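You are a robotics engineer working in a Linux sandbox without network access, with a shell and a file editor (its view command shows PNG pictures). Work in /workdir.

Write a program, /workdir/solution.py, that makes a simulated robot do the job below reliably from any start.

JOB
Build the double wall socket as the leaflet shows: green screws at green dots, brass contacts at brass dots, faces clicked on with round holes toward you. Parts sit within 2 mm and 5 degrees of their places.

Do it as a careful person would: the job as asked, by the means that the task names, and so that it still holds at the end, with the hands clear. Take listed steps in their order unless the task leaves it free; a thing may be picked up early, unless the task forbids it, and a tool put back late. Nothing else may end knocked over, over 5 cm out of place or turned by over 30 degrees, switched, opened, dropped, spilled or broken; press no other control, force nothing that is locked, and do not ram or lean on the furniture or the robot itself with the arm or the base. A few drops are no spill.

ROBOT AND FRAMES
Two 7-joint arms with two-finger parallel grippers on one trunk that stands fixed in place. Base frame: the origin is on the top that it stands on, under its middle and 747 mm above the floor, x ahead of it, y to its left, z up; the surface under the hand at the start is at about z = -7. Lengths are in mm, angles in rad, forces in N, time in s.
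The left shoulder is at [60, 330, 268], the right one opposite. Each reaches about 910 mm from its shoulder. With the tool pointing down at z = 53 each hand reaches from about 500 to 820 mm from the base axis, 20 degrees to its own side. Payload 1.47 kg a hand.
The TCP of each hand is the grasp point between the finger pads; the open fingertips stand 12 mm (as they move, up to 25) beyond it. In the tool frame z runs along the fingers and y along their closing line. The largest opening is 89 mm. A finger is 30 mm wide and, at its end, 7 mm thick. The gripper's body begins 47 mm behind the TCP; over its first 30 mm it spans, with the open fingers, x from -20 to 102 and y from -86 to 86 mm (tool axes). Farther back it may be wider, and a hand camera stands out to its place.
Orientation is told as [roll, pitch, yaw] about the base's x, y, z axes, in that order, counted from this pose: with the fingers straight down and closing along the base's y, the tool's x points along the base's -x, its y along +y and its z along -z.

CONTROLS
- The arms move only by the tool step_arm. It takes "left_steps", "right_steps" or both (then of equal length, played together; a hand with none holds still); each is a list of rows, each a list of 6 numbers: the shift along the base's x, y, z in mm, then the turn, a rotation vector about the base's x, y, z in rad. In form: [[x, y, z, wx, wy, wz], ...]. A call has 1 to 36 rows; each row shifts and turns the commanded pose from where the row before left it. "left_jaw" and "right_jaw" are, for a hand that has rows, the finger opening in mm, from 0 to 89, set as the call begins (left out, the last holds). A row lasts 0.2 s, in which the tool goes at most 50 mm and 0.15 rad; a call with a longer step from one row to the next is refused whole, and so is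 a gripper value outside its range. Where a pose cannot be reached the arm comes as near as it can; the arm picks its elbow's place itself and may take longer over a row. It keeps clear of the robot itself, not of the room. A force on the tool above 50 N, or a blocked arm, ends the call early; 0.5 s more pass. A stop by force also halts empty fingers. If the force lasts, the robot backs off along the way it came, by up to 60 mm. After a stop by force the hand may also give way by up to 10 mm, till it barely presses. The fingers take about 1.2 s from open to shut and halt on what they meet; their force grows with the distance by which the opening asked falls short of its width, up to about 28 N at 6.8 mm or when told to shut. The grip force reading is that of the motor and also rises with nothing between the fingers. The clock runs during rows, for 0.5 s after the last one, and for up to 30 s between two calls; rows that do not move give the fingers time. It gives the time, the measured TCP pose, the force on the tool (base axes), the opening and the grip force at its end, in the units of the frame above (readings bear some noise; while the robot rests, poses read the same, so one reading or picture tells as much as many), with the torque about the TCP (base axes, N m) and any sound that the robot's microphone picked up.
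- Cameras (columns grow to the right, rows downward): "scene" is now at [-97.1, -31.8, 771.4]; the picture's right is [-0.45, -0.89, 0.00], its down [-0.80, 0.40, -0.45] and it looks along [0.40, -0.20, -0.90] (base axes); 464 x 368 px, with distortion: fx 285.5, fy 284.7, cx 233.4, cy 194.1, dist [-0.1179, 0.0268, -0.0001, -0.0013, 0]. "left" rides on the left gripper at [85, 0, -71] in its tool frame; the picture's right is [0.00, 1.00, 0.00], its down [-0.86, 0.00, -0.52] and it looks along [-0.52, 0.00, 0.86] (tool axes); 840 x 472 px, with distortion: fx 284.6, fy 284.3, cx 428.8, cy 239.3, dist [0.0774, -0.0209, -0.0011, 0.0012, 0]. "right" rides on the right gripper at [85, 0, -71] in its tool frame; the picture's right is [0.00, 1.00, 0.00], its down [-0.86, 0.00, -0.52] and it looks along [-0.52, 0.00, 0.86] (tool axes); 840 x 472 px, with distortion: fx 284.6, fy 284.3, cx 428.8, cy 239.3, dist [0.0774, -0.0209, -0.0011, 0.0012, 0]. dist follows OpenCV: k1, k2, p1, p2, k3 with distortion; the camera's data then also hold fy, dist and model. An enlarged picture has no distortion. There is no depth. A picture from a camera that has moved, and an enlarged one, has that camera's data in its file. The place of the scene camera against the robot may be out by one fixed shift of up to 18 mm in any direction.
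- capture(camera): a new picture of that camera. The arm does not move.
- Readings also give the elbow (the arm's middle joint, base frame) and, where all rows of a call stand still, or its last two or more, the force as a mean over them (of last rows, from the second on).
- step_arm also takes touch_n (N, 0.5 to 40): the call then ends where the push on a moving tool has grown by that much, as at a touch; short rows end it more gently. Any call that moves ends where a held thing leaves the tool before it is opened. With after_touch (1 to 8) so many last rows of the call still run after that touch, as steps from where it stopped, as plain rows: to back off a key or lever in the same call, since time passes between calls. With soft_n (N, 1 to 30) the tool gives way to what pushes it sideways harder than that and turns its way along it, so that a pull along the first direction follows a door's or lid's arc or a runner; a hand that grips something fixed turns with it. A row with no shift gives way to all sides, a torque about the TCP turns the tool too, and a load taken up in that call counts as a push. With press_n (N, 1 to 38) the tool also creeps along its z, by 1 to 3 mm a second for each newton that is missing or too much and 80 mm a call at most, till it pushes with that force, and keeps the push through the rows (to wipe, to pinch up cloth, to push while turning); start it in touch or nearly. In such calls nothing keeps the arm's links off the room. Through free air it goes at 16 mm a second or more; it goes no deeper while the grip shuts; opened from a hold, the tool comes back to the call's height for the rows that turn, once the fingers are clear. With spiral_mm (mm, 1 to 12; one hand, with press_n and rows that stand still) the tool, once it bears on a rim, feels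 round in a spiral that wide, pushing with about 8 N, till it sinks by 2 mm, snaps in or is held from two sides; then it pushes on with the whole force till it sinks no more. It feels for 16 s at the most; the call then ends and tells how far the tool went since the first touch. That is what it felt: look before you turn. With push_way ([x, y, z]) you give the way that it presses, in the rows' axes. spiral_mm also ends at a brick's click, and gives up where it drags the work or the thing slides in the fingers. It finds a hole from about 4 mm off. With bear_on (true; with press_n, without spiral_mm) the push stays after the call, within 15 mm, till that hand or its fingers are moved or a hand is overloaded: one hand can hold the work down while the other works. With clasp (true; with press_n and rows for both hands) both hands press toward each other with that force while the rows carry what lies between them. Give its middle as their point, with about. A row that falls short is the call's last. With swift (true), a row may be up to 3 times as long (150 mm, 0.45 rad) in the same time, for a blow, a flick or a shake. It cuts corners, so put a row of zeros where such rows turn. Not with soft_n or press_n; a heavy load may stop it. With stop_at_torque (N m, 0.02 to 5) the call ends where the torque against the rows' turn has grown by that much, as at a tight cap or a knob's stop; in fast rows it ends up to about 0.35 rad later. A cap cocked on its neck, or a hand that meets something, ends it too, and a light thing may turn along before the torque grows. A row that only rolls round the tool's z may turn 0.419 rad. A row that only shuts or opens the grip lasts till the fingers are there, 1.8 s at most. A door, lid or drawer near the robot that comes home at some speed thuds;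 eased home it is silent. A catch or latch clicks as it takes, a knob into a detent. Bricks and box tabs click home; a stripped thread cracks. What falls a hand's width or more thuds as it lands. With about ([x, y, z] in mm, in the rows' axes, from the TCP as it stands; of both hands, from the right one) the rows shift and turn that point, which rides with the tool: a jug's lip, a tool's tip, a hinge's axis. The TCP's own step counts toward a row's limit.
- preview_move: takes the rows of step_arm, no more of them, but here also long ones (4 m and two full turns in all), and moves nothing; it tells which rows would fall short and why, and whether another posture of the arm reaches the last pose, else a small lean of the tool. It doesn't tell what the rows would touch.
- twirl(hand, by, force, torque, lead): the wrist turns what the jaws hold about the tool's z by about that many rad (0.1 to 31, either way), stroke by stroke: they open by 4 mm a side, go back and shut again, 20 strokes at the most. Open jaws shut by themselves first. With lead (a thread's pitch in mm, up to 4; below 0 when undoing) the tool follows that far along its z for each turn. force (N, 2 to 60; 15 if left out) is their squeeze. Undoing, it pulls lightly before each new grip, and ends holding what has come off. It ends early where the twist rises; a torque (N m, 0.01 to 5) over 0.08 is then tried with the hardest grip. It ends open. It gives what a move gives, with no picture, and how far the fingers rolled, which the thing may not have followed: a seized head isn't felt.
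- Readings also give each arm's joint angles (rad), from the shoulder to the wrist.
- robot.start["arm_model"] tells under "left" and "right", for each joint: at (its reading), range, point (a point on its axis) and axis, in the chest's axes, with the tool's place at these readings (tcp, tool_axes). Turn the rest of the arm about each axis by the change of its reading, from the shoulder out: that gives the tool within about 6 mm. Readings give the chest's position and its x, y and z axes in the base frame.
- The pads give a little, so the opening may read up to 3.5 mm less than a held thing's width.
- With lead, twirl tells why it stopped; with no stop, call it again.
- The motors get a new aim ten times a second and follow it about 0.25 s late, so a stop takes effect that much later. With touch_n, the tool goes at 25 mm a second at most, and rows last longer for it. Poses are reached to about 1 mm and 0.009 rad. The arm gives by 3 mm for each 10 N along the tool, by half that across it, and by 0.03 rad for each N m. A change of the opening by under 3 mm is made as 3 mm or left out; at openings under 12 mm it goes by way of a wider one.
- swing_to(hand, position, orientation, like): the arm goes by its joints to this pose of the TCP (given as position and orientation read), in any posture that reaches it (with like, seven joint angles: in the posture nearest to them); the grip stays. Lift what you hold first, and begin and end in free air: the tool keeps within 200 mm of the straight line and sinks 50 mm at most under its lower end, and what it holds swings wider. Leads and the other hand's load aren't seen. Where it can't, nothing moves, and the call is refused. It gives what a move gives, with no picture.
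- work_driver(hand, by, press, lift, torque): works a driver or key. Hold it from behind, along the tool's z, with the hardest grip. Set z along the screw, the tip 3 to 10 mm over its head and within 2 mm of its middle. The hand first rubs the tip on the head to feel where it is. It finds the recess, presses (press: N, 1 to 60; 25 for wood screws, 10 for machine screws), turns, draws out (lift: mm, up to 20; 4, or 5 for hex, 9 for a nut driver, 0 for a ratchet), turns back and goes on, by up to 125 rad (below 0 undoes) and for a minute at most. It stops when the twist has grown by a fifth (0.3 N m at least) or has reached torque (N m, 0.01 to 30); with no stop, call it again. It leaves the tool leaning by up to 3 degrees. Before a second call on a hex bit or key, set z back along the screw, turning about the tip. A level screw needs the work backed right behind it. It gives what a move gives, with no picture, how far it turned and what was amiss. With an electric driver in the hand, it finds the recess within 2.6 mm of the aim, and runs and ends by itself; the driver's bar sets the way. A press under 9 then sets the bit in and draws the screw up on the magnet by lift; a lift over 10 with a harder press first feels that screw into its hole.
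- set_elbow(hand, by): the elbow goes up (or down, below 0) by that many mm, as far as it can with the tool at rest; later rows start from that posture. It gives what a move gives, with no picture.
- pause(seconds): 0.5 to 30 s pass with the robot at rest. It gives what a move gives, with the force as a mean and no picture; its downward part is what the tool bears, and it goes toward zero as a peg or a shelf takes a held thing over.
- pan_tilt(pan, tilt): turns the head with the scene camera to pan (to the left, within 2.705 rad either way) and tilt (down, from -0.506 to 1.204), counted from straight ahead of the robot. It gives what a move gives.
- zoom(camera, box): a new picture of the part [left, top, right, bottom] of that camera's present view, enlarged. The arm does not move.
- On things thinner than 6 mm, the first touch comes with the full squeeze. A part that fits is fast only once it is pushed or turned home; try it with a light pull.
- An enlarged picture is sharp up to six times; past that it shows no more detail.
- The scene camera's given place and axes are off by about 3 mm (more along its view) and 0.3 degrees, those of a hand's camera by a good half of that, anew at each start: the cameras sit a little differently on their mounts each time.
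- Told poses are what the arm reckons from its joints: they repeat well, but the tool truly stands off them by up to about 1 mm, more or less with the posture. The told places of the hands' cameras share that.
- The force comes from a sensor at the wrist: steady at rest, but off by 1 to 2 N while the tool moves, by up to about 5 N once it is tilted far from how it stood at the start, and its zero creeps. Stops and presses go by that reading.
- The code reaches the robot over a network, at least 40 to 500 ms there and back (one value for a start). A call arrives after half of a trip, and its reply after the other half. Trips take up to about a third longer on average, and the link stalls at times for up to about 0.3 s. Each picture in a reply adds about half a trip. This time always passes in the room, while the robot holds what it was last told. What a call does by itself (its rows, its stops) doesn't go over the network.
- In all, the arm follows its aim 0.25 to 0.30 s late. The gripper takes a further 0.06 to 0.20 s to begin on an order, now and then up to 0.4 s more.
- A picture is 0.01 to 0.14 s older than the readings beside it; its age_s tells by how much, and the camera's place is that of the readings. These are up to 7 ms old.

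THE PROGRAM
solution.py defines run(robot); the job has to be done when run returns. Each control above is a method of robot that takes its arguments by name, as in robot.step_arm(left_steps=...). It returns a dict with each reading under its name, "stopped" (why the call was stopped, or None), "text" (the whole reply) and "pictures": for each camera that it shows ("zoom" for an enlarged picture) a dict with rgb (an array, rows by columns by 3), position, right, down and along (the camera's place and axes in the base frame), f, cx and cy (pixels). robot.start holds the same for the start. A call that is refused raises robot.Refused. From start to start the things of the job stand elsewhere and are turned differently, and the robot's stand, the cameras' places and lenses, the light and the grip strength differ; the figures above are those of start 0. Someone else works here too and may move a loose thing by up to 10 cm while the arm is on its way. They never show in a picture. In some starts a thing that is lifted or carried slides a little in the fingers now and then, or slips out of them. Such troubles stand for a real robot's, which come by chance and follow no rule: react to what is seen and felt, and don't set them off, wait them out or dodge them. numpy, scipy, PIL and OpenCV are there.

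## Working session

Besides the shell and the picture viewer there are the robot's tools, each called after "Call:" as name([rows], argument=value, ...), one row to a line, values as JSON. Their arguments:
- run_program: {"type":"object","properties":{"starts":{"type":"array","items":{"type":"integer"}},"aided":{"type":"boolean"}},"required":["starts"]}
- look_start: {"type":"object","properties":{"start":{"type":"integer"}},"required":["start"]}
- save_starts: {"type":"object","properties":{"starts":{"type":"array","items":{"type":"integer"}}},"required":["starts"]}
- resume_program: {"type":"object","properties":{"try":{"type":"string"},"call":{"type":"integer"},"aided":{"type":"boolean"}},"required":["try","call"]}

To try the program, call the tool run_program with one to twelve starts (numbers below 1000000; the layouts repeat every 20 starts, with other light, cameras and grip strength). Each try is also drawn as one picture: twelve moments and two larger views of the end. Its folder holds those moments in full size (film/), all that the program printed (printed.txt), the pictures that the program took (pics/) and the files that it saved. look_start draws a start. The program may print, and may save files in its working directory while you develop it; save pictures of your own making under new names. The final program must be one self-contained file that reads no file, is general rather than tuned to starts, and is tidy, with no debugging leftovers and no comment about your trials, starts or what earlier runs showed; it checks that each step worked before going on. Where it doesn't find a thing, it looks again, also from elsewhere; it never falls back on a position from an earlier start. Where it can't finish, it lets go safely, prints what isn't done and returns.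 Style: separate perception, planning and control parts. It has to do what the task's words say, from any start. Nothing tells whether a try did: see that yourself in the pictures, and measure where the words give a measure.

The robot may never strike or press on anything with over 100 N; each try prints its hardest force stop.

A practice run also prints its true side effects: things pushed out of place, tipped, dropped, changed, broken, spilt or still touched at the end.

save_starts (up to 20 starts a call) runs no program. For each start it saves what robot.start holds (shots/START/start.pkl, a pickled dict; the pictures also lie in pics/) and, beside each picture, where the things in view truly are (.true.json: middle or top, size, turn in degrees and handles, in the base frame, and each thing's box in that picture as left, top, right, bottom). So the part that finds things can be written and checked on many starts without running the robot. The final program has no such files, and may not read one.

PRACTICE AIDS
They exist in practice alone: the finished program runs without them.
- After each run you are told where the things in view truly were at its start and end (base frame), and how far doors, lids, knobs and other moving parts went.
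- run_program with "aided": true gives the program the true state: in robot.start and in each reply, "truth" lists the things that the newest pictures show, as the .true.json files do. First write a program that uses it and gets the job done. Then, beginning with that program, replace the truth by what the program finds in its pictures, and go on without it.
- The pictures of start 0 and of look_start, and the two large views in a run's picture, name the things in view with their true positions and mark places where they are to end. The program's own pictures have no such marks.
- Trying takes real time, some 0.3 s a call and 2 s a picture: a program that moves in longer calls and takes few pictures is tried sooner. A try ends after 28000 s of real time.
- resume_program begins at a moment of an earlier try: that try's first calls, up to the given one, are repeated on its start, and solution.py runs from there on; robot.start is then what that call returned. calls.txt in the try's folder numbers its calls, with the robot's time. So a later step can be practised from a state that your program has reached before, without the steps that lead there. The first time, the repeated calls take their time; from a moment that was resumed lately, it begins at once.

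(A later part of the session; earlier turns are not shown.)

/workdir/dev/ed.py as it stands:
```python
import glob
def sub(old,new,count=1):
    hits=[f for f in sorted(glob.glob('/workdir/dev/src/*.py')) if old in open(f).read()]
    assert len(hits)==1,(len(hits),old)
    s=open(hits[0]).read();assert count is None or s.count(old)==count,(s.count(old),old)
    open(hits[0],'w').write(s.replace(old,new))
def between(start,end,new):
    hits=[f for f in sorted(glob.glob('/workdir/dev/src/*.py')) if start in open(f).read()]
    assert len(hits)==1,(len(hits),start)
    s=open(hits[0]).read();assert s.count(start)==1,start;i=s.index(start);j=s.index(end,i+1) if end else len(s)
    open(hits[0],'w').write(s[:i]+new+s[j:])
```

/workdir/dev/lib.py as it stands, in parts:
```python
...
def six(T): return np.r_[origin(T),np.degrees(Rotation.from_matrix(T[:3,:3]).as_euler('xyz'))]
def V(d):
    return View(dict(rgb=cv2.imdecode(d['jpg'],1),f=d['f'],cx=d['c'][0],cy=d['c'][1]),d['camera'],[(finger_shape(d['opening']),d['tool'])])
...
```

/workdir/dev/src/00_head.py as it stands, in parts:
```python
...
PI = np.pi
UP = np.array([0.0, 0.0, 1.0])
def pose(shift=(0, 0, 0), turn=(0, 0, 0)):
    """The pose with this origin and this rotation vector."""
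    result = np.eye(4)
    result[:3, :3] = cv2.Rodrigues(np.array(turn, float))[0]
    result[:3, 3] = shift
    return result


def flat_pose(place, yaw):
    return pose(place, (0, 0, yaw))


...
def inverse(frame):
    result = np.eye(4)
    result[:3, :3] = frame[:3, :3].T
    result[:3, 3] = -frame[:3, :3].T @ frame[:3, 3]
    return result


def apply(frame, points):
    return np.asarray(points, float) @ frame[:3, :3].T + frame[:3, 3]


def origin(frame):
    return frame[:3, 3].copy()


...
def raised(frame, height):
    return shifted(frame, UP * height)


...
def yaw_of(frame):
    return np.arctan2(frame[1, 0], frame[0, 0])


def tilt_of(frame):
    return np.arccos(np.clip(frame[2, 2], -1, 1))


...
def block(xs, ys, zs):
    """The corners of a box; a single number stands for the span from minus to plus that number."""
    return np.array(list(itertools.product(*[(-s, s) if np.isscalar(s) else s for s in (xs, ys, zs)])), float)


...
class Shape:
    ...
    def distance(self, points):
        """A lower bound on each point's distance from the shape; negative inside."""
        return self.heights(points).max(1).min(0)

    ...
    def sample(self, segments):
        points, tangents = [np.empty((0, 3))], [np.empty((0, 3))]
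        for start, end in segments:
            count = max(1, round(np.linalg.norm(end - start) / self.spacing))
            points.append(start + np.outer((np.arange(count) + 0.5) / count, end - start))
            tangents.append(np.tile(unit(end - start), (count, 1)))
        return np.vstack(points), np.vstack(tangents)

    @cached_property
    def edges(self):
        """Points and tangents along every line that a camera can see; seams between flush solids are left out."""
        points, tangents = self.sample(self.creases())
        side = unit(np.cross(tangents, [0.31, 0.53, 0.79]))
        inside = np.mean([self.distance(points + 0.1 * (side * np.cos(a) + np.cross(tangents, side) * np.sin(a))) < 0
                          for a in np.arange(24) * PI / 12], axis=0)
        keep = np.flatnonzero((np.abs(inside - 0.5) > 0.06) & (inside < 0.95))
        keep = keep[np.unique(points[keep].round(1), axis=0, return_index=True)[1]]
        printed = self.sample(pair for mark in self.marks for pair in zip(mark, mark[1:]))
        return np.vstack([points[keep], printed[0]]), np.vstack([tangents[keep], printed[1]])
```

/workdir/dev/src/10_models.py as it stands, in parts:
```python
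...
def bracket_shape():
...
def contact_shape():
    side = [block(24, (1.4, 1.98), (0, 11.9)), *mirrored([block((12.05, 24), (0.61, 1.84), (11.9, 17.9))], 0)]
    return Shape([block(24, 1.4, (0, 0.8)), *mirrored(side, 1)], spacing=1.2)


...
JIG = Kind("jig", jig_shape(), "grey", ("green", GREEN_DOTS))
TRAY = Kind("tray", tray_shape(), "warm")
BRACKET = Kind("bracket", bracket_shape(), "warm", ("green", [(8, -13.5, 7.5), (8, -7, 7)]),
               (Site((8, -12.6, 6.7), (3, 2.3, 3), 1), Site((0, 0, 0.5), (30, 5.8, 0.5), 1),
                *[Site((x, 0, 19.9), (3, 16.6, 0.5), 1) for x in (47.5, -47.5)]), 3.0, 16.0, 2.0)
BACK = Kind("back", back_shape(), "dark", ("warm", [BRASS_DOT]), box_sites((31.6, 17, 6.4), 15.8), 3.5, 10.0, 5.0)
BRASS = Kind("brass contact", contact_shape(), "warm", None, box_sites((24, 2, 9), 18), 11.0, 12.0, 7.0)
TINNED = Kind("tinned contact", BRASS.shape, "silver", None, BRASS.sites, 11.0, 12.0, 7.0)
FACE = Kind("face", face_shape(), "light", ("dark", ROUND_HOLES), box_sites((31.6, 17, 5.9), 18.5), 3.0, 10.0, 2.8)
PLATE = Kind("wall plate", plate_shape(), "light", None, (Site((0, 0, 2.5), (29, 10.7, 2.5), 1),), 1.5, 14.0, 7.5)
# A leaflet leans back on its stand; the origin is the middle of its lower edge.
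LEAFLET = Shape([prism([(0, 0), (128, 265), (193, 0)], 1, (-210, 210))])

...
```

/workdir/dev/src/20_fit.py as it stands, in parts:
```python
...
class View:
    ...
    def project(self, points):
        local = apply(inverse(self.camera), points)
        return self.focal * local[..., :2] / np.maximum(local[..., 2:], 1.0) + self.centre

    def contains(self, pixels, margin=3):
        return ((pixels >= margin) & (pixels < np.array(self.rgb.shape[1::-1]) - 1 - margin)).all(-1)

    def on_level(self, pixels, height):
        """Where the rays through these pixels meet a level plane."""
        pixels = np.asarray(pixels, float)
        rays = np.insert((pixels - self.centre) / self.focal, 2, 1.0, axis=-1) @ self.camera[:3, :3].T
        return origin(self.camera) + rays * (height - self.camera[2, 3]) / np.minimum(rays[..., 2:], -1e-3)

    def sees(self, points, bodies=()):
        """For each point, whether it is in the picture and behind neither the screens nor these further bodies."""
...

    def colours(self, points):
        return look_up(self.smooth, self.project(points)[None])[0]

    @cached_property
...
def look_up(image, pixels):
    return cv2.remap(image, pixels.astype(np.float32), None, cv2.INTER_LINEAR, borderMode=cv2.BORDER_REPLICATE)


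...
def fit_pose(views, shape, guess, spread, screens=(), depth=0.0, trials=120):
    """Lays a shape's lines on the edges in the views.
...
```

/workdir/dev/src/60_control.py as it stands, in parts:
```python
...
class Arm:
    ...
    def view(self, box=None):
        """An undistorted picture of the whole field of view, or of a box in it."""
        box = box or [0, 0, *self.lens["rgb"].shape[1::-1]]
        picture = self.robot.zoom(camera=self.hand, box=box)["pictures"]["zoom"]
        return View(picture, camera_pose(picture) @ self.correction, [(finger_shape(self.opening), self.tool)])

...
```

View /workdir/view/a.png

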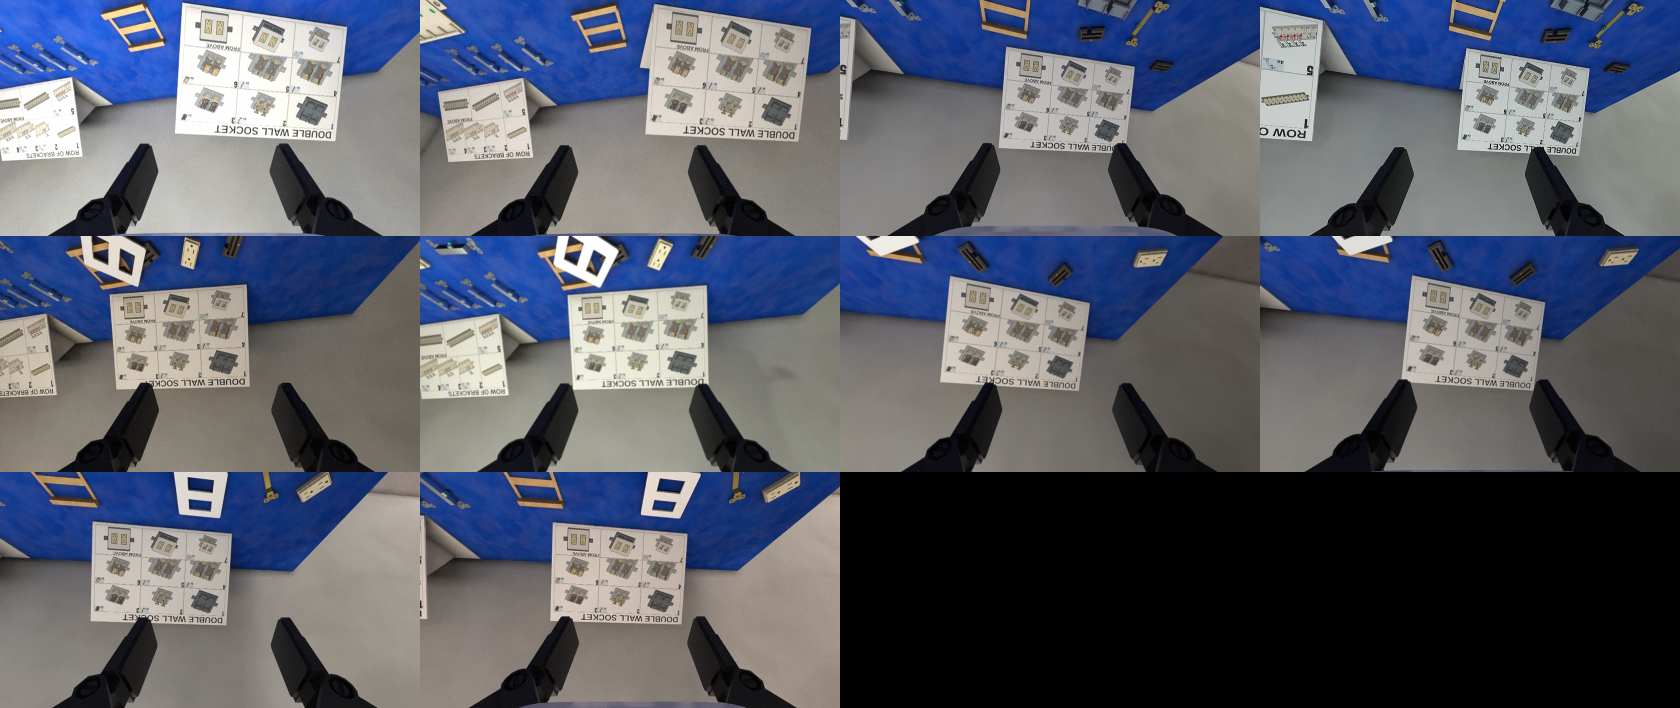

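```bash
cd /workdir/dev && cat > src/30_find.py <<'E'
def ramp(values, low, high):
    return np.clip((values - low) / (high - low), 0, 1)


def tones(view):
    """For each colour class, how much each pixel belongs to it. Brightness is taken against the blue table's."""
    red, green, blue = cv2.split(view.smooth)
    warmth = (red - blue) / (red + blue + 10)
    table = ramp(warmth, -0.26, -0.44) * ramp(blue - green, 0, 8)
    level = (red + green + blue) / 3 / (np.median(blue[table > 0.9]) if (table > 0.9).mean() > 0.01 else 130)
    warm = ramp(warmth, 0.15, 0.27) * ramp(level, 0.1, 0.25)
    plain = (1 - table) * ramp(warmth, 0.33, 0.23)
    return {"table": table, "warm": warm, "silver": plain,
            "brass": np.maximum(ramp(warmth, 0.0, 0.2), ramp(level, 1.15, 1.4)),
            "dark": plain * ramp(level, 1.0, 0.72), "light": plain * ramp(level, 0.7, 1.05),
            "grey": plain * ramp(warmth, 0.14, 0.06) * ramp(level, 1.65, 1.35),
            "green": ramp((green - red) / (green + red + 10), 0.06, 0.2) * ramp(green - 0.75 * blue, 0, 8)}


def level_grid(low, high, cell):
    """Points (row, column, 3) at zero height, with x along the columns and y along the rows."""
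    return np.dstack(np.meshgrid(np.arange(low[0], high[0], cell), np.arange(low[1], high[1], cell), [0.0]))


CELL = 2.0
UPRIGHT = 0


@lru_cache(maxsize=None)
def resting_poses(shape):
    """The ways a shape can lie on a level top at zero height, with its middle over the origin; upright comes first."""
    planes = np.unique(ConvexHull(shape.corners).equations.round(3), axis=0)
    downs = [-UP]
    for plane in planes:
        height = -(plane[:3] @ shape.middle + plane[3])
        others = planes[planes[:, :3] @ plane[:3] < 0.95]
        steady = (others[:, :3] @ (shape.middle + height * plane[:3]) + others[:, 3]).max() < -0.12 * height
        if steady and (np.array(downs) @ plane[:3]).max() < 0.95:
            downs.append(plane[:3])
    poses = [pose(turn=Rotation.align_vectors([-UP], [down])[0].as_rotvec()) @ pose(-shape.middle) for down in downs]
    return [raised(place, -apply(place, shape.corners)[:, 2].min()) for place in poses]


@lru_cache(maxsize=None)
def stencil(shape, rest):
    """Two heights, and the masks of a resting shape's plan at these heights and of a band round it."""
    place = resting_poses(shape)[rest]
    top = apply(place, shape.corners)[:, 2].max()
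    reach = CELL * np.ceil((shape.radius + 8) / CELL)
    grid = level_grid((-reach, -reach), (reach + 1, reach + 1), CELL)
    heights = np.linspace(0.4, top - 0.4, 20)
    solid = np.array([shape.distance(apply(inverse(place), grid.reshape(-1, 3) + UP * height)) < 0.5
                      for height in heights]).reshape(20, *grid.shape[:2])
    outside = cv2.distanceTransform((~solid.any(0)).astype(np.uint8), cv2.DIST_L2, 5) * CELL
    masks = [solid[:3].any(0), solid[-4:].any(0), (outside > 2.5) & (outside < 7.5)]
    return (heights[1], heights[-2]), [(mask / mask.sum()).astype(np.float32) for mask in masks]


def spot(view, kind, floor, rest=UPRIGHT, least=0.5):
    """Rough poses at which the colours in a picture fit a part that rests at this height, each after its score."""
    shape, eye = kind.shape, origin(view.camera)
    heights, masks = stencil(shape, rest)
    rows, columns = view.rgb.shape[:2]
    ground = view.on_level([(0, 0), (columns, 0), (0, rows), (columns, rows)], floor)[:, :2]
    reach = 1.15 * (eye[2] - floor) + shape.radius
    grid = level_grid(np.maximum(ground.min(0), eye[:2] - reach), np.minimum(ground.max(0), eye[:2] + reach), CELL)
    low, high = [view.tone(kind.tone, grid + UP * (floor + height)) for height in heights]
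    layers = [0.5 * low, 0.5 * high, -np.minimum(low, high)]
    middle = len(masks[0]) // 2
    yaws = np.arange(0, 180 if rest == UPRIGHT else 360, 7.5)
    scores = np.array([sum(cv2.filter2D(layer, -1, cv2.warpAffine(mask, turn, mask.shape)) for layer, mask in zip(layers, masks))
                       for turn in (cv2.getRotationMatrix2D((middle, middle), -yaw, 1) for yaw in yaws)])
    best = scores.max(0) * view.contains(view.project(grid + UP * floor))
    found = []
    while best.max() > least and len(found) < 5:
        cell = np.unravel_index(best.argmax(), best.shape)
        yaw = np.radians(yaws[scores[:, cell[0], cell[1]].argmax()])
        found.append((best[cell], flat_pose(grid[cell] + UP * floor, yaw) @ resting_poses(shape)[rest]))
        best[np.linalg.norm(grid - grid[cell], axis=-1) < 0.7 * shape.radius] = 0
    return found


def tone_share(view, tone, points, bodies):
    """How much the visible ones of these points are of a colour class, or None if none is visible."""
    points = points[view.sees(points, bodies)]
    return float(view.tone(tone, points[None]).mean()) if len(points) else None


def surface_share(view, tone, shape, place, bodies):
    return tone_share(view, tone, apply(place, shape.surface), [*bodies, (shape, place)]) or 0.0


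def mark_evidence(view, kind, place):
    """From -1 to 1: whether the part's mark is seen where this pose puts it rather than where half a turn would."""
    if kind.mark is None:
        return 0.0
    tone, points = kind.mark
    points = (np.array(points)[:, None] + block(0.7, 0.7, [0])).reshape(-1, 3)
    here, there = [view.tone(tone, apply(place @ flat_pose((0, 0, 0), yaw), points)[None]).mean() for yaw in (0, PI)]
    return float(here - there)


def recognise(view, kind, guess, spread, bodies, depth):
    """The fit of a part of this kind that lies about as guessed, either way round, or None if there is none."""
    turns = (0, PI) if kind.mark and tilt_of(guess) < 0.6 else (0,)
    fits = [fit_pose([view], kind.shape, guess @ flat_pose((0, 0, 0), turn), spread, bodies, depth, 300) for turn in turns]
    fit = max(fits, key=lambda fit: fit.support + 0.3 * mark_evidence(view, kind, fit.pose))
    return fit if looks_right(view, kind, fit, bodies) else None


def looks_right(view, kind, fit, bodies):
    """Whether outline and colour are those of this kind. Glare says nothing of a metal: brass has to look yellow."""
    tone, share = ("warm", 0.3) if kind.tone == "brass" else (kind.tone, 0.55)
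    return fit.support > 0.38 and fit.count > 60 and surface_share(view, tone, kind.shape, fit.pose, bodies) > share


def find_leaflets(view, table):
    """The poses of the leaflets in a picture: printed white sheets that rise from the table along a straight edge."""
    grid = level_grid((250, -1200), (950, 900), 6.0) + UP * table
    foot = grid[view.tone("table", grid - [5, 0, 0]) * view.tone("light", grid + [5, 0, 0]) > 0.5][::2]
    across = np.linspace(-200, 200, 11)
    probes = [("table", [(-10, y, 0) for y in across]), ("light", [(4, y, 7) for y in across]),
              ("table", [(4, y, 7) for y in (-240, -225, 225, 240)]),
              ("print", [(0.56 * z, y, z) for y in across[1::2] for z in (50, 125, 200)])]
    places = np.array([flat_pose(point, yaw) for point in foot for yaw in np.linspace(-0.6, 0.6, 31)]).reshape(-1, 4, 4)
    if not len(places):
        return []
    scores = np.ones(len(places))
    for tone, points in probes:
        points = np.array(points) @ places[:, :3, :3].transpose(0, 2, 1) + places[:, None, :3, 3]
        scores *= np.where(view.contains(view.project(points)), view.tone(tone, points), 0.75).mean(1)
    found = []
    while scores.max() > 0.45:
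        found.append(places[scores.argmax()])
        scores[np.linalg.norm(places[:, :3, 3] - origin(found[-1]), axis=1) < 350] = 0
    return found


@dataclass(eq=False)
class Thing:
    kind: Kind
    pose: np.ndarray
    seated: bool = False  # built in and checked
    misses: list = field(default_factory=list)  # the tool poses at which taking it has failed

    @property
    def body(self):
        return self.kind.shape, self.pose

    @property
    def middle(self):
        return apply(self.pose, self.kind.shape.middle)


class Bench:
    """What is known of the table and the things on it."""
    CORNERS = (-150, -900), (800, 900)

    def __init__(self):
        self.table = -6.0  # a first guess, until the jig has been measured
        self.leaflets, self.things = [], []
        self.grid = level_grid(*self.CORNERS, CELL)
        self.bare = np.zeros(self.grid.shape[:2], bool)

    def all_of(self, kind):
        return [thing for thing in self.things if thing.kind is kind]

    def loose(self, kind):
        return [thing for thing in self.all_of(kind) if not thing.seated]

    def bodies(self, place, reach=60.0, without=None):
        """The (shape, pose) of the things round a place."""
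        return [thing.body for thing in self.things
                if thing is not without and np.linalg.norm((thing.middle - place)[:2]) < reach + thing.kind.shape.radius]

    def note_bare(self, view):
        """Adds where this picture shows the bare table."""
        points = self.grid + UP * self.table
        steep = np.linalg.norm((points - origin(view.camera))[..., :2], axis=-1) < 1.2 * (view.camera[2, 3] - self.table)
        self.bare |= steep & (view.tone("table", points) > 0.7)

    def room(self):
        """A function that gives for points their level distance from all that isn't bare table."""
        distances = cv2.distanceTransform(self.bare.astype(np.uint8), cv2.DIST_L2, 5) * CELL
        return lambda points: look_up(distances, (points[None, :, :2] - self.CORNERS[0]) / CELL)[0]


E
python3 - <<'E'
from ed import *
sub('''    def colours(self, points):
        return look_up(self.smooth, self.project(points)[None])[0]
''','''    def tone(self, name, points):
        """For a table (rows, columns) of points, how much each looks like a colour class; zero outside the picture."""
        pixels = self.project(points)
        return look_up(self.tones[name], pixels) * self.contains(pixels, 0)

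    @cached_property
    def tones(self):
        return tones(self)
''')
sub('''    @cached_property
    def edges(self):''','''    @cached_property
    def surface(self):
        """Points spread evenly over the outside."""
        triangles = np.vstack([solid[hull.simplices] for solid, hull in zip(self.solids, self.hulls)])
        normals = np.vstack([hull.equations[:, :3] for hull in self.hulls])
        areas = np.linalg.norm(np.cross(triangles[:, 1] - triangles[:, 0], triangles[:, 2] - triangles[:, 0]), axis=1)
        random = np.random.default_rng(0)
        chosen = random.choice(len(areas), 600, p=areas / areas.sum())
        points = (triangles[chosen] * random.dirichlet((1, 1, 1), 600)[..., None]).sum(1)
        return points[self.distance(points + 0.05 * normals[chosen]) > 0]

    @cached_property
    def edges(self):''')
sub('bracket_shape(), "warm"','bracket_shape(), "brass"')
sub('contact_shape(), "warm"','contact_shape(), "brass"')
sub('(128, 265)','(146, 265)')
E
cat > t_find.py <<'E'
from lib import *
K={'socket bracket':BRACKET,'socket back':BACK,'socket face':FACE,'wall plate':PLATE}
for k in (BRACKET,BACK,FACE,BRASS,PLATE): print(k.name,[six(p)[2:5].round().tolist() for p in resting_poses(k.shape)])
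for s in (0,3,4,9,14,18):
    o,T=pickle.load(open(f'../runs/014_start{s}/survey.pkl','rb'));tb=[t for t in T if t['name']=='socket back'][0]['foot_top_z'][0]
    hit={};false=[];t0=time.time()
    for d in o:
        if 'wide' not in d['name']:continue
        v=V(d)
        if d['name']=='wide0':
            print('  leaflets',[(apply(p,[96,0,0])[:2].round(),round(np.degrees(yaw_of(p))-90)) for p in find_leaflets(v,-6)],[(t['centre'][:2],t['yaw']) for t in T if t['name']=='leaflet']);continue
        for k in (JIG,TRAY,BRACKET,BACK,FACE,PLATE):
            for sc,p in spot(v,k,tb+(10 if k is PLATE else 0)):
                m=[t for t in T if K.get(t['name']) is k and np.hypot(*(origin(p)-t['centre'])[:2])<20]
                if m: hit.setdefault((k.name,*m[0]['centre'][:2]),[]).append(round(float(sc),2))
                else: false.append((k.name[:5],round(float(sc),2),*origin(p)[:2].astype(int).tolist()))
    print(s,round(time.time()-t0,1));print('  ',[(k[0],v) for k,v in hit.items()]);print('  other',' '.join('%s:%.2f@%d,%d'%f for f in sorted(false)))
E
python3 t_find.py
```

```text
bracket [[0.0, 0.0, 0.0], [20.0, 180.0, 0.0], [5.0, -61.0, 0.0]]
back [[0.0, 0.0, 0.0], [17.0, 90.0, 0.0], [16.0, 180.0, 0.0], [17.0, -90.0, 0.0]]
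face [[0.0, 0.0, 0.0], [18.0, 180.0, 0.0]]
brass contact [[0.0, 0.0, 0.0], [2.0, 90.0, 0.0], [18.0, 180.0, 0.0], [2.0, -90.0, 0.0]]
wall plate [[0.0, 0.0, 0.0], [5.0, 180.0, 0.0]]Traceback (most recent call last):
  File "/workdir/dev/t_find.py", line 11, in <module>
    print('  leaflets',[(apply(p,[96,0,0])[:2].round(),round(np.degrees(yaw_of(p))-90)) for p in find_leaflets(v,-6)],[(t['centre'][:2],t['yaw']) for t in T if t['name']=='leaflet']);continue
                                                                                                 ~~~~~~~~~~~~~^^^^^^
  File "/workdir/dev/src/30_find.py", line 131, in find_leaflets
    scores *= np.where(view.contains(view.project(points)), view.tone(tone, points), 0.75).mean(1)
                                                            ~~~~~~~~~^^^^^^^^^^^^^^
  File "/workdir/dev/src/20_fit.py", line 40, in tone
    return look_up(self.tones[name], pixels) * self.contains(pixels, 0)
                   ~~~~~~~~~~^^^^^^
KeyError: 'print'
```

```bash
cd /workdir/dev && python3 - <<'E'
from ed import *
sub('''        steady = (others[:, :3] @ (shape.middle + height * plane[:3]) + others[:, 3]).max() < -0.12 * height
        if steady and''','''        margins = -(others @ [*(shape.middle + height * plane[:3]), 1])
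        steady = (margins > 0.09 * height * np.linalg.norm(np.cross(others[:, :3], plane[:3]), axis=1)).all()
        if steady and''')
sub('''    return {"table": table, "warm": warm, "silver": plain,
''','''    ink = cv2.morphologyEx(level, cv2.MORPH_BLACKHAT, np.ones((9, 9))) * plain
    return {"table": table, "warm": warm, "silver": plain, "print": plain * ramp(cv2.blur(ink, (41, 41)), 0.03, 0.06),
''')
sub('''> 0.5][::2]
''','''> 0.5]
    foot = foot[::1 + len(foot) // 500]
''')
E
python3 t_find.py | cut -c1-900
```

```text
bracket [[0.0, 0.0, 0.0], [9.0, 55.0, -8.0], [17.0, 90.0, 0.0], [20.0, 180.0, 0.0], [5.0, -61.0, 0.0]]
back [[0.0, 0.0, 0.0], [32.0, 0.0, -90.0], [17.0, 90.0, 0.0], [16.0, 180.0, 0.0], [17.0, -90.0, 0.0], [32.0, -0.0, 90.0]]
face [[0.0, 0.0, 0.0], [17.0, 90.0, 0.0], [20.0, 114.0, 0.0], [18.0, 180.0, 0.0], [20.0, -114.0, 0.0], [17.0, -90.0, 0.0]]
brass contact [[0.0, 0.0, 0.0], [2.0, 90.0, 0.0], [18.0, 180.0, 0.0], [2.0, -90.0, 0.0]]
wall plate [[0.0, 0.0, 0.0], [5.0, 180.0, 0.0]]
  leaflets [(array([ 597., -279.]), -99)] [([588.0, -275.0], -101.0)]
  leaflets [(array([ 591., -279.]), -99)] [([588.0, -275.0], -101.0)]
0 24.2
   [('bracket', [0.78, 0.77, 0.74, 0.75, 0.73]), ('bracket', [0.74, 0.77, 0.76, 0.83, 0.78, 0.74]), ('back', [0.91, 0.87, 0.9]), ('face', [0.93, 0.83, 0.91, 0.84]), ('back', [0.89, 0.91, 0.72]), ('wall plate', [0.8, 0.83, 0.78]), ('face', [0.65])]
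  other back:0.50@779,165 back:0.51@640,-324 back:0.51@660,179 back:0.51@698,-152 back:0.53@-43,277 back:0.53@110,275 back:0.53@130,329 back:0.54@-61,-129 back:0.54@779,87 back:0.55@-23,259 back:0.55@56,158 back:0.56@443,-839 back:0.56@690,-570 back:0.57@0,-280 back:0.57@248,-125 back:0.57@718,-542 back:0.61@779,139 back:0.61@780,121 back:0.63@3,-279 back:0.65@779,113 back:0.66@107,-277 back:0.66@127,-361 back:0.67@125,-353 back:0.68@124,297 back:0.68@125,-361 back:0.68@126,-360 back:0.68@126,-296 back:0.68@127,-299 back:0.68@127,-297 back:0.69@122,298 back:0.69@125,-297 back:0.69@473,-871 back:0.70@125,296 back:0.71@125,296 brack:0.50@95,359 brack:0.51@66,279 brack:0.53@96,309 brack:0.55@232,-368 brack:0.57@354,-400 brack:0.60@312,-392 brack:0.63@99,319 brack:0.63@167,-531 brack:0.66@399,-423 brack:0.68@229,-531 brack:0.68@307,-409 brack:0.69@304,-412 brack:0.71@226,-534 brack:0.71@396,
  leaflets [] [([522.0, 183.0], -97.0)]
  leaflets [(array([ 770., -647.]), -79), (array([519., 175.]), -97)] [([522.0, 183.0], -97.0)]
3 23.2
   [('bracket', [0.79, 0.75, 0.65, 0.58, 0.77, 0.72]), ('bracket', [0.6, 0.72, 0.69, 0.73, 0.73]), ('back', [0.64, 0.88, 0.88, 0.88, 0.64, 0.84]), ('face', [0.77, 0.86, 0.87, 0.89, 0.82]), ('wall plate', [0.53, 0.77, 0.67, 0.86, 0.81, 0.84]), ('back', [0.88, 0.83, 0.88, 0.79]), ('face', [0.6, 0.7, 0.64])]
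  other back:0.53@103,280 back:0.55@113,384 back:0.56@111,-273 back:0.57@-7,-279 back:0.57@556,209 back:0.58@761,-31 back:0.58@783,-127 back:0.58@804,-223 back:0.60@202,-439 back:0.60@485,70 back:0.61@123,-363 back:0.61@265,19 back:0.62@766,55 back:0.64@122,-363 back:0.64@322,587 back:0.65@741,120 back:0.65@783,-153 back:0.67@108,-277 back:0.67@122,-295 back:0.67@123,298 back:0.67@125,-294 back:0.68@121,299 back:0.68@121,363 back:0.68@124,360 back:0.68@125,-295 back:0.68@736,21 back:0.69@123,360 back:0.69@125,359 back:0.70@122,300 back:0.70@123,301 brack:0.55@323,-133 brack:0.55@402,-143 brack:0.55@788,246 brack:0.56@75,-287 brack:0.56@191,-389 brack:0.56@251,-443 brack:0.58@784,200 brack:0.59@320,-121 brack:0.62@96,326 brack:0.63@96,-334 brack:0.64@414,-154 brack:0.65@86,-298 brack:0.65@412,-142 brack:0.66@97,-323 brack:0.67@260,-448 brack:0.67@502,-126 brack:0.69@257,-385 brack:0.69@50
  leaflets [(array([650., 119.]), -101)] [([642.0, 113.0], -101.0), ([475.0, -651.0], -104.0)]
  leaflets [(array([650., 113.]), -101)] [([642.0, 113.0], -101.0), ([475.0, -651.0], -104.0)]
4 22.9
   [('bracket', [0.75, 0.76, 0.76, 0.76, 0.68, 0.74]), ('bracket', [0.69, 0.77, 0.79, 0.6]), ('back', [0.88, 0.87, 0.85]), ('back', [0.87, 0.91, 0.86]), ('face', [0.67, 0.63, 0.68, 0.6]), ('face', [0.78, 0.88, 0.88, 0.72]), ('wall plate', [0.77, 0.81, 0.75])]
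  other back:0.51@59,-135 back:0.51@648,-182 back:0.52@1,-279 back:0.52@44,505 back:0.52@697,629 back:0.53@131,-325 back:0.54@129,-323 back:0.54@195,637 back:0.54@543,-507 back:0.54@711,4 back:0.54@775,366 back:0.55@72,153 back:0.56@105,-279 back:0.56@119,-275 back:0.56@121,-361 back:0.57@121,-359 back:0.58@714,121 back:0.59@110,-274 back:0.60@110,275 back:0.60@740,161 back:0.61@113,-273 back:0.61@125,374 back:0.62@126,363 back:0.63@-5,-286 back:0.63@123,375 back:0.65@126,291 back:0.66@127,-295 back:0.66@129,-299 back:0.67@125,295 back:0.68@127,-295 back:0.68@128,-294 back:0.69@-2,-283 back:0.69@130,293 back:0.70@129,292 brack:0.52@80,-288 brack:0.52@92,-362 brack:0.52@150,329 brack:0.55@370,-374 brack:0.58@100,317 brack:0.60@193,-183 brack:0.64@129,-167 brack:0.65@100,-322 brack:0.65@139,-99 brack:0.65@982,295 brack:0.67@165,-141 brack:0.67@366,-40 brack:0.68@134,-176 brack:0.68@370,-36
  leaflets [(array([628., -46.]), -85), (array([ 770., -737.]), -79)] [([623.0, -47.0], -85.0)]
  leaflets [(array([ 764., -737.]), -79), (array([634., -52.]), -85)] [([623.0, -47.0], -85.0)]
9 20.5
   [('back', [0.88, 0.86, 0.89, 0.7, 0.81]), ('back', [0.54, 0.72]), ('face', [0.94, 0.8, 0.95, 0.83]), ('face', [0.89, 0.9, 0.91, 0.92, 0.91, 0.93]), ('wall plate', [0.87, 0.83, 0.9]), ('bracket', [0.8, 0.74, 0.72]), ('bracket', [0.76, 0.72, 0.69, 0.69])]
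  other back:0.50@657,-188 back:0.50@666,-310 back:0.51@114,272 back:0.53@682,97 back:0.53@694,141 back:0.54@118,380 back:0.55@2,-280 back:0.55@728,206 back:0.56@106,-280 back:0.57@698,-580 back:0.57@802,-302 back:0.61@269,-57 back:0.62@-53,-236 back:0.64@-4,282 back:0.64@0,282 back:0.64@129,-351 back:0.66@127,-297 back:0.66@128,-293 back:0.66@128,294 back:0.66@129,298 back:0.66@129,352 back:0.66@130,-360 back:0.66@130,-298 back:0.67@128,-360 back:0.67@128,-296 back:0.67@132,344 back:0.67@386,121 back:0.68@128,356 back:0.68@129,360 back:0.69@127,292 back:0.70@130,294 brack:0.52@391,-138 brack:0.53@387,-217 brack:0.54@81,-287 brack:0.54@101,-346 brack:0.54@262,-446 brack:0.56@94,-310 brack:0.56@388,-217 brack:0.56@743,-643 brack:0.57@104,324 brack:0.58@85,-287 brack:0.58@103,322 brack:0.58@384,-160 brack:0.58@407,-467 brack:0.60@387,-161 brack:0.60@455,-227 brack:0.60@455,-137 brack:0.60@
  leaflets [(array([631., -53.]), -104)] [([627.0, -49.0], -103.0)]
  leaflets [(array([631., -47.]), -104)] [([627.0, -49.0], -103.0)]
14 20.2
   [('bracket', [0.6, 0.74, 0.73, 0.6, 0.68]), ('back', [0.92, 0.9, 0.89, 0.87]), ('back', [0.88, 0.89, 0.87]), ('face', [0.76, 0.96, 0.97, 0.74]), ('wall plate', [0.9, 0.85, 0.89, 0.79, 0.91, 0.89]), ('bracket', [0.77, 0.69, 0.71]), ('face', [0.82, 0.84, 0.86, 0.82])]
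  other back:0.54@116,381 back:0.55@53,134 back:0.55@265,-93 back:0.55@718,-300 back:0.56@-1,-280 back:0.57@808,223 back:0.59@511,-765 back:0.60@8,-279 back:0.60@694,-51 back:0.61@468,-710 back:0.62@-33,273 back:0.62@696,-90 back:0.62@724,-15 back:0.63@728,75 back:0.63@730,110 back:0.64@3,-281 back:0.64@127,-299 back:0.66@128,-355 back:0.66@128,-301 back:0.66@128,354 back:0.66@722,-56 back:0.67@127,-361 back:0.67@127,350 back:0.67@128,-300 back:0.67@129,-301 back:0.68@125,298 back:0.68@126,-362 back:0.68@126,295 back:0.68@126,357 back:0.69@125,-361 back:0.69@125,362 back:0.70@125,296 back:0.70@126,294 brack:0.50@93,363 brack:0.50@96,349 brack:0.55@68,279 brack:0.55@356,-356 brack:0.56@388,-263 brack:0.57@305,-331 brack:0.58@75,-379 brack:0.58@78,-370 brack:0.58@96,309 brack:0.58@219,-697 brack:0.58@427,-323 brack:0.58@432,-321 brack:0.58@544,-23 brack:0.59@90,-374 brack:0.59@102,-336 bra
  leaflets [(array([ 634., -110.]), -95)] [([638.0, -101.0], -96.0)]
  leaflets [(array([639., -95.]), -97)] [([638.0, -101.0], -96.0)]
18 22.4
   [('bracket', [0.78, 0.81, 0.7, 0.83, 0.8, 0.77]), ('bracket', [0.77, 0.84, 0.79]), ('face', [0.91, 0.93, 0.93, 0.94, 0.94]), ('face', [0.78, 0.94, 0.96, 0.76]), ('wall plate', [0.88, 0.88, 0.89, 0.92]), ('back', [0.9, 0.86, 0.92, 0.88]), ('back', [0.75, 0.77, 0.77, 0.72])]
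  other back:0.50@345,-21 back:0.50@660,317 back:0.51@655,184 back:0.52@572,-92 back:0.53@725,42 back:0.54@115,386 back:0.55@65,-642 back:0.55@745,82 back:0.57@111,-274 back:0.58@125,276 back:0.59@125,299 back:0.59@726,3 back:0.60@101,-279 back:0.60@275,-84 back:0.60@825,-209 back:0.61@746,41 back:0.64@-30,276 back:0.64@776,147 back:0.66@-88,-465 back:0.66@123,-295 back:0.66@125,360 back:0.66@127,-351 back:0.67@123,365 back:0.67@125,-296 back:0.67@125,-295 back:0.67@126,-292 back:0.67@127,362 back:0.67@128,-356 back:0.69@123,-361 back:0.69@125,-360 back:0.69@126,361 brack:0.54@286,-256 brack:0.55@412,-285 brack:0.57@56,376 brack:0.57@94,-318 brack:0.57@100,-337 brack:0.58@87,-360 brack:0.59@100,324 brack:0.64@97,-320 brack:0.67@457,-296 brack:0.68@363,-290 brack:0.68@368,-285 brack:0.69@368,-274 brack:0.70@390,29 brack:0.70@392,30 brack:0.71@448,72 brack:0.71@460,-295 brack:0.72@440,26 b<sys>:0: UserWarning: Gimbal lock detected. Setting third angle to zero since it is not possible to uniquely determine all angles.
```

```bash
cd /workdir; ls dev dev/src runs; wc dev/src/*
```

```text
dev:
base.py
build.py
dims.py
ed.py
fing.py
kin.py
lib.py
list.py
metro_fixed.pkl
mont.py
rect.py
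src
t_find.py
x_collect.py

dev/src:
00_head.py
10_models.py
20_fit.py
30_find.py
40_plan.py
60_control.py

runs:
002_start8
003_start8
004_start8
005_start8
006_start8
007_start8
008_start28
008_start48
008_start8
009_start8
010_start8
011_start8
012_start0
012_start12
012_start18
012_start4
012_start9
013_start0
013_start18
014_start0
014_start14
014_start18
014_start3
014_start4
014_start9
  200   919  7934 dev/src/00_head.py
  132  1007  7240 dev/src/10_models.py
  171  1054  9127 dev/src/20_fit.py
  190  1246  9633 dev/src/30_find.py
  160  1041  8443 dev/src/40_plan.py
  151   734  7390 dev/src/60_control.py
 1004  6001 49767 total
```

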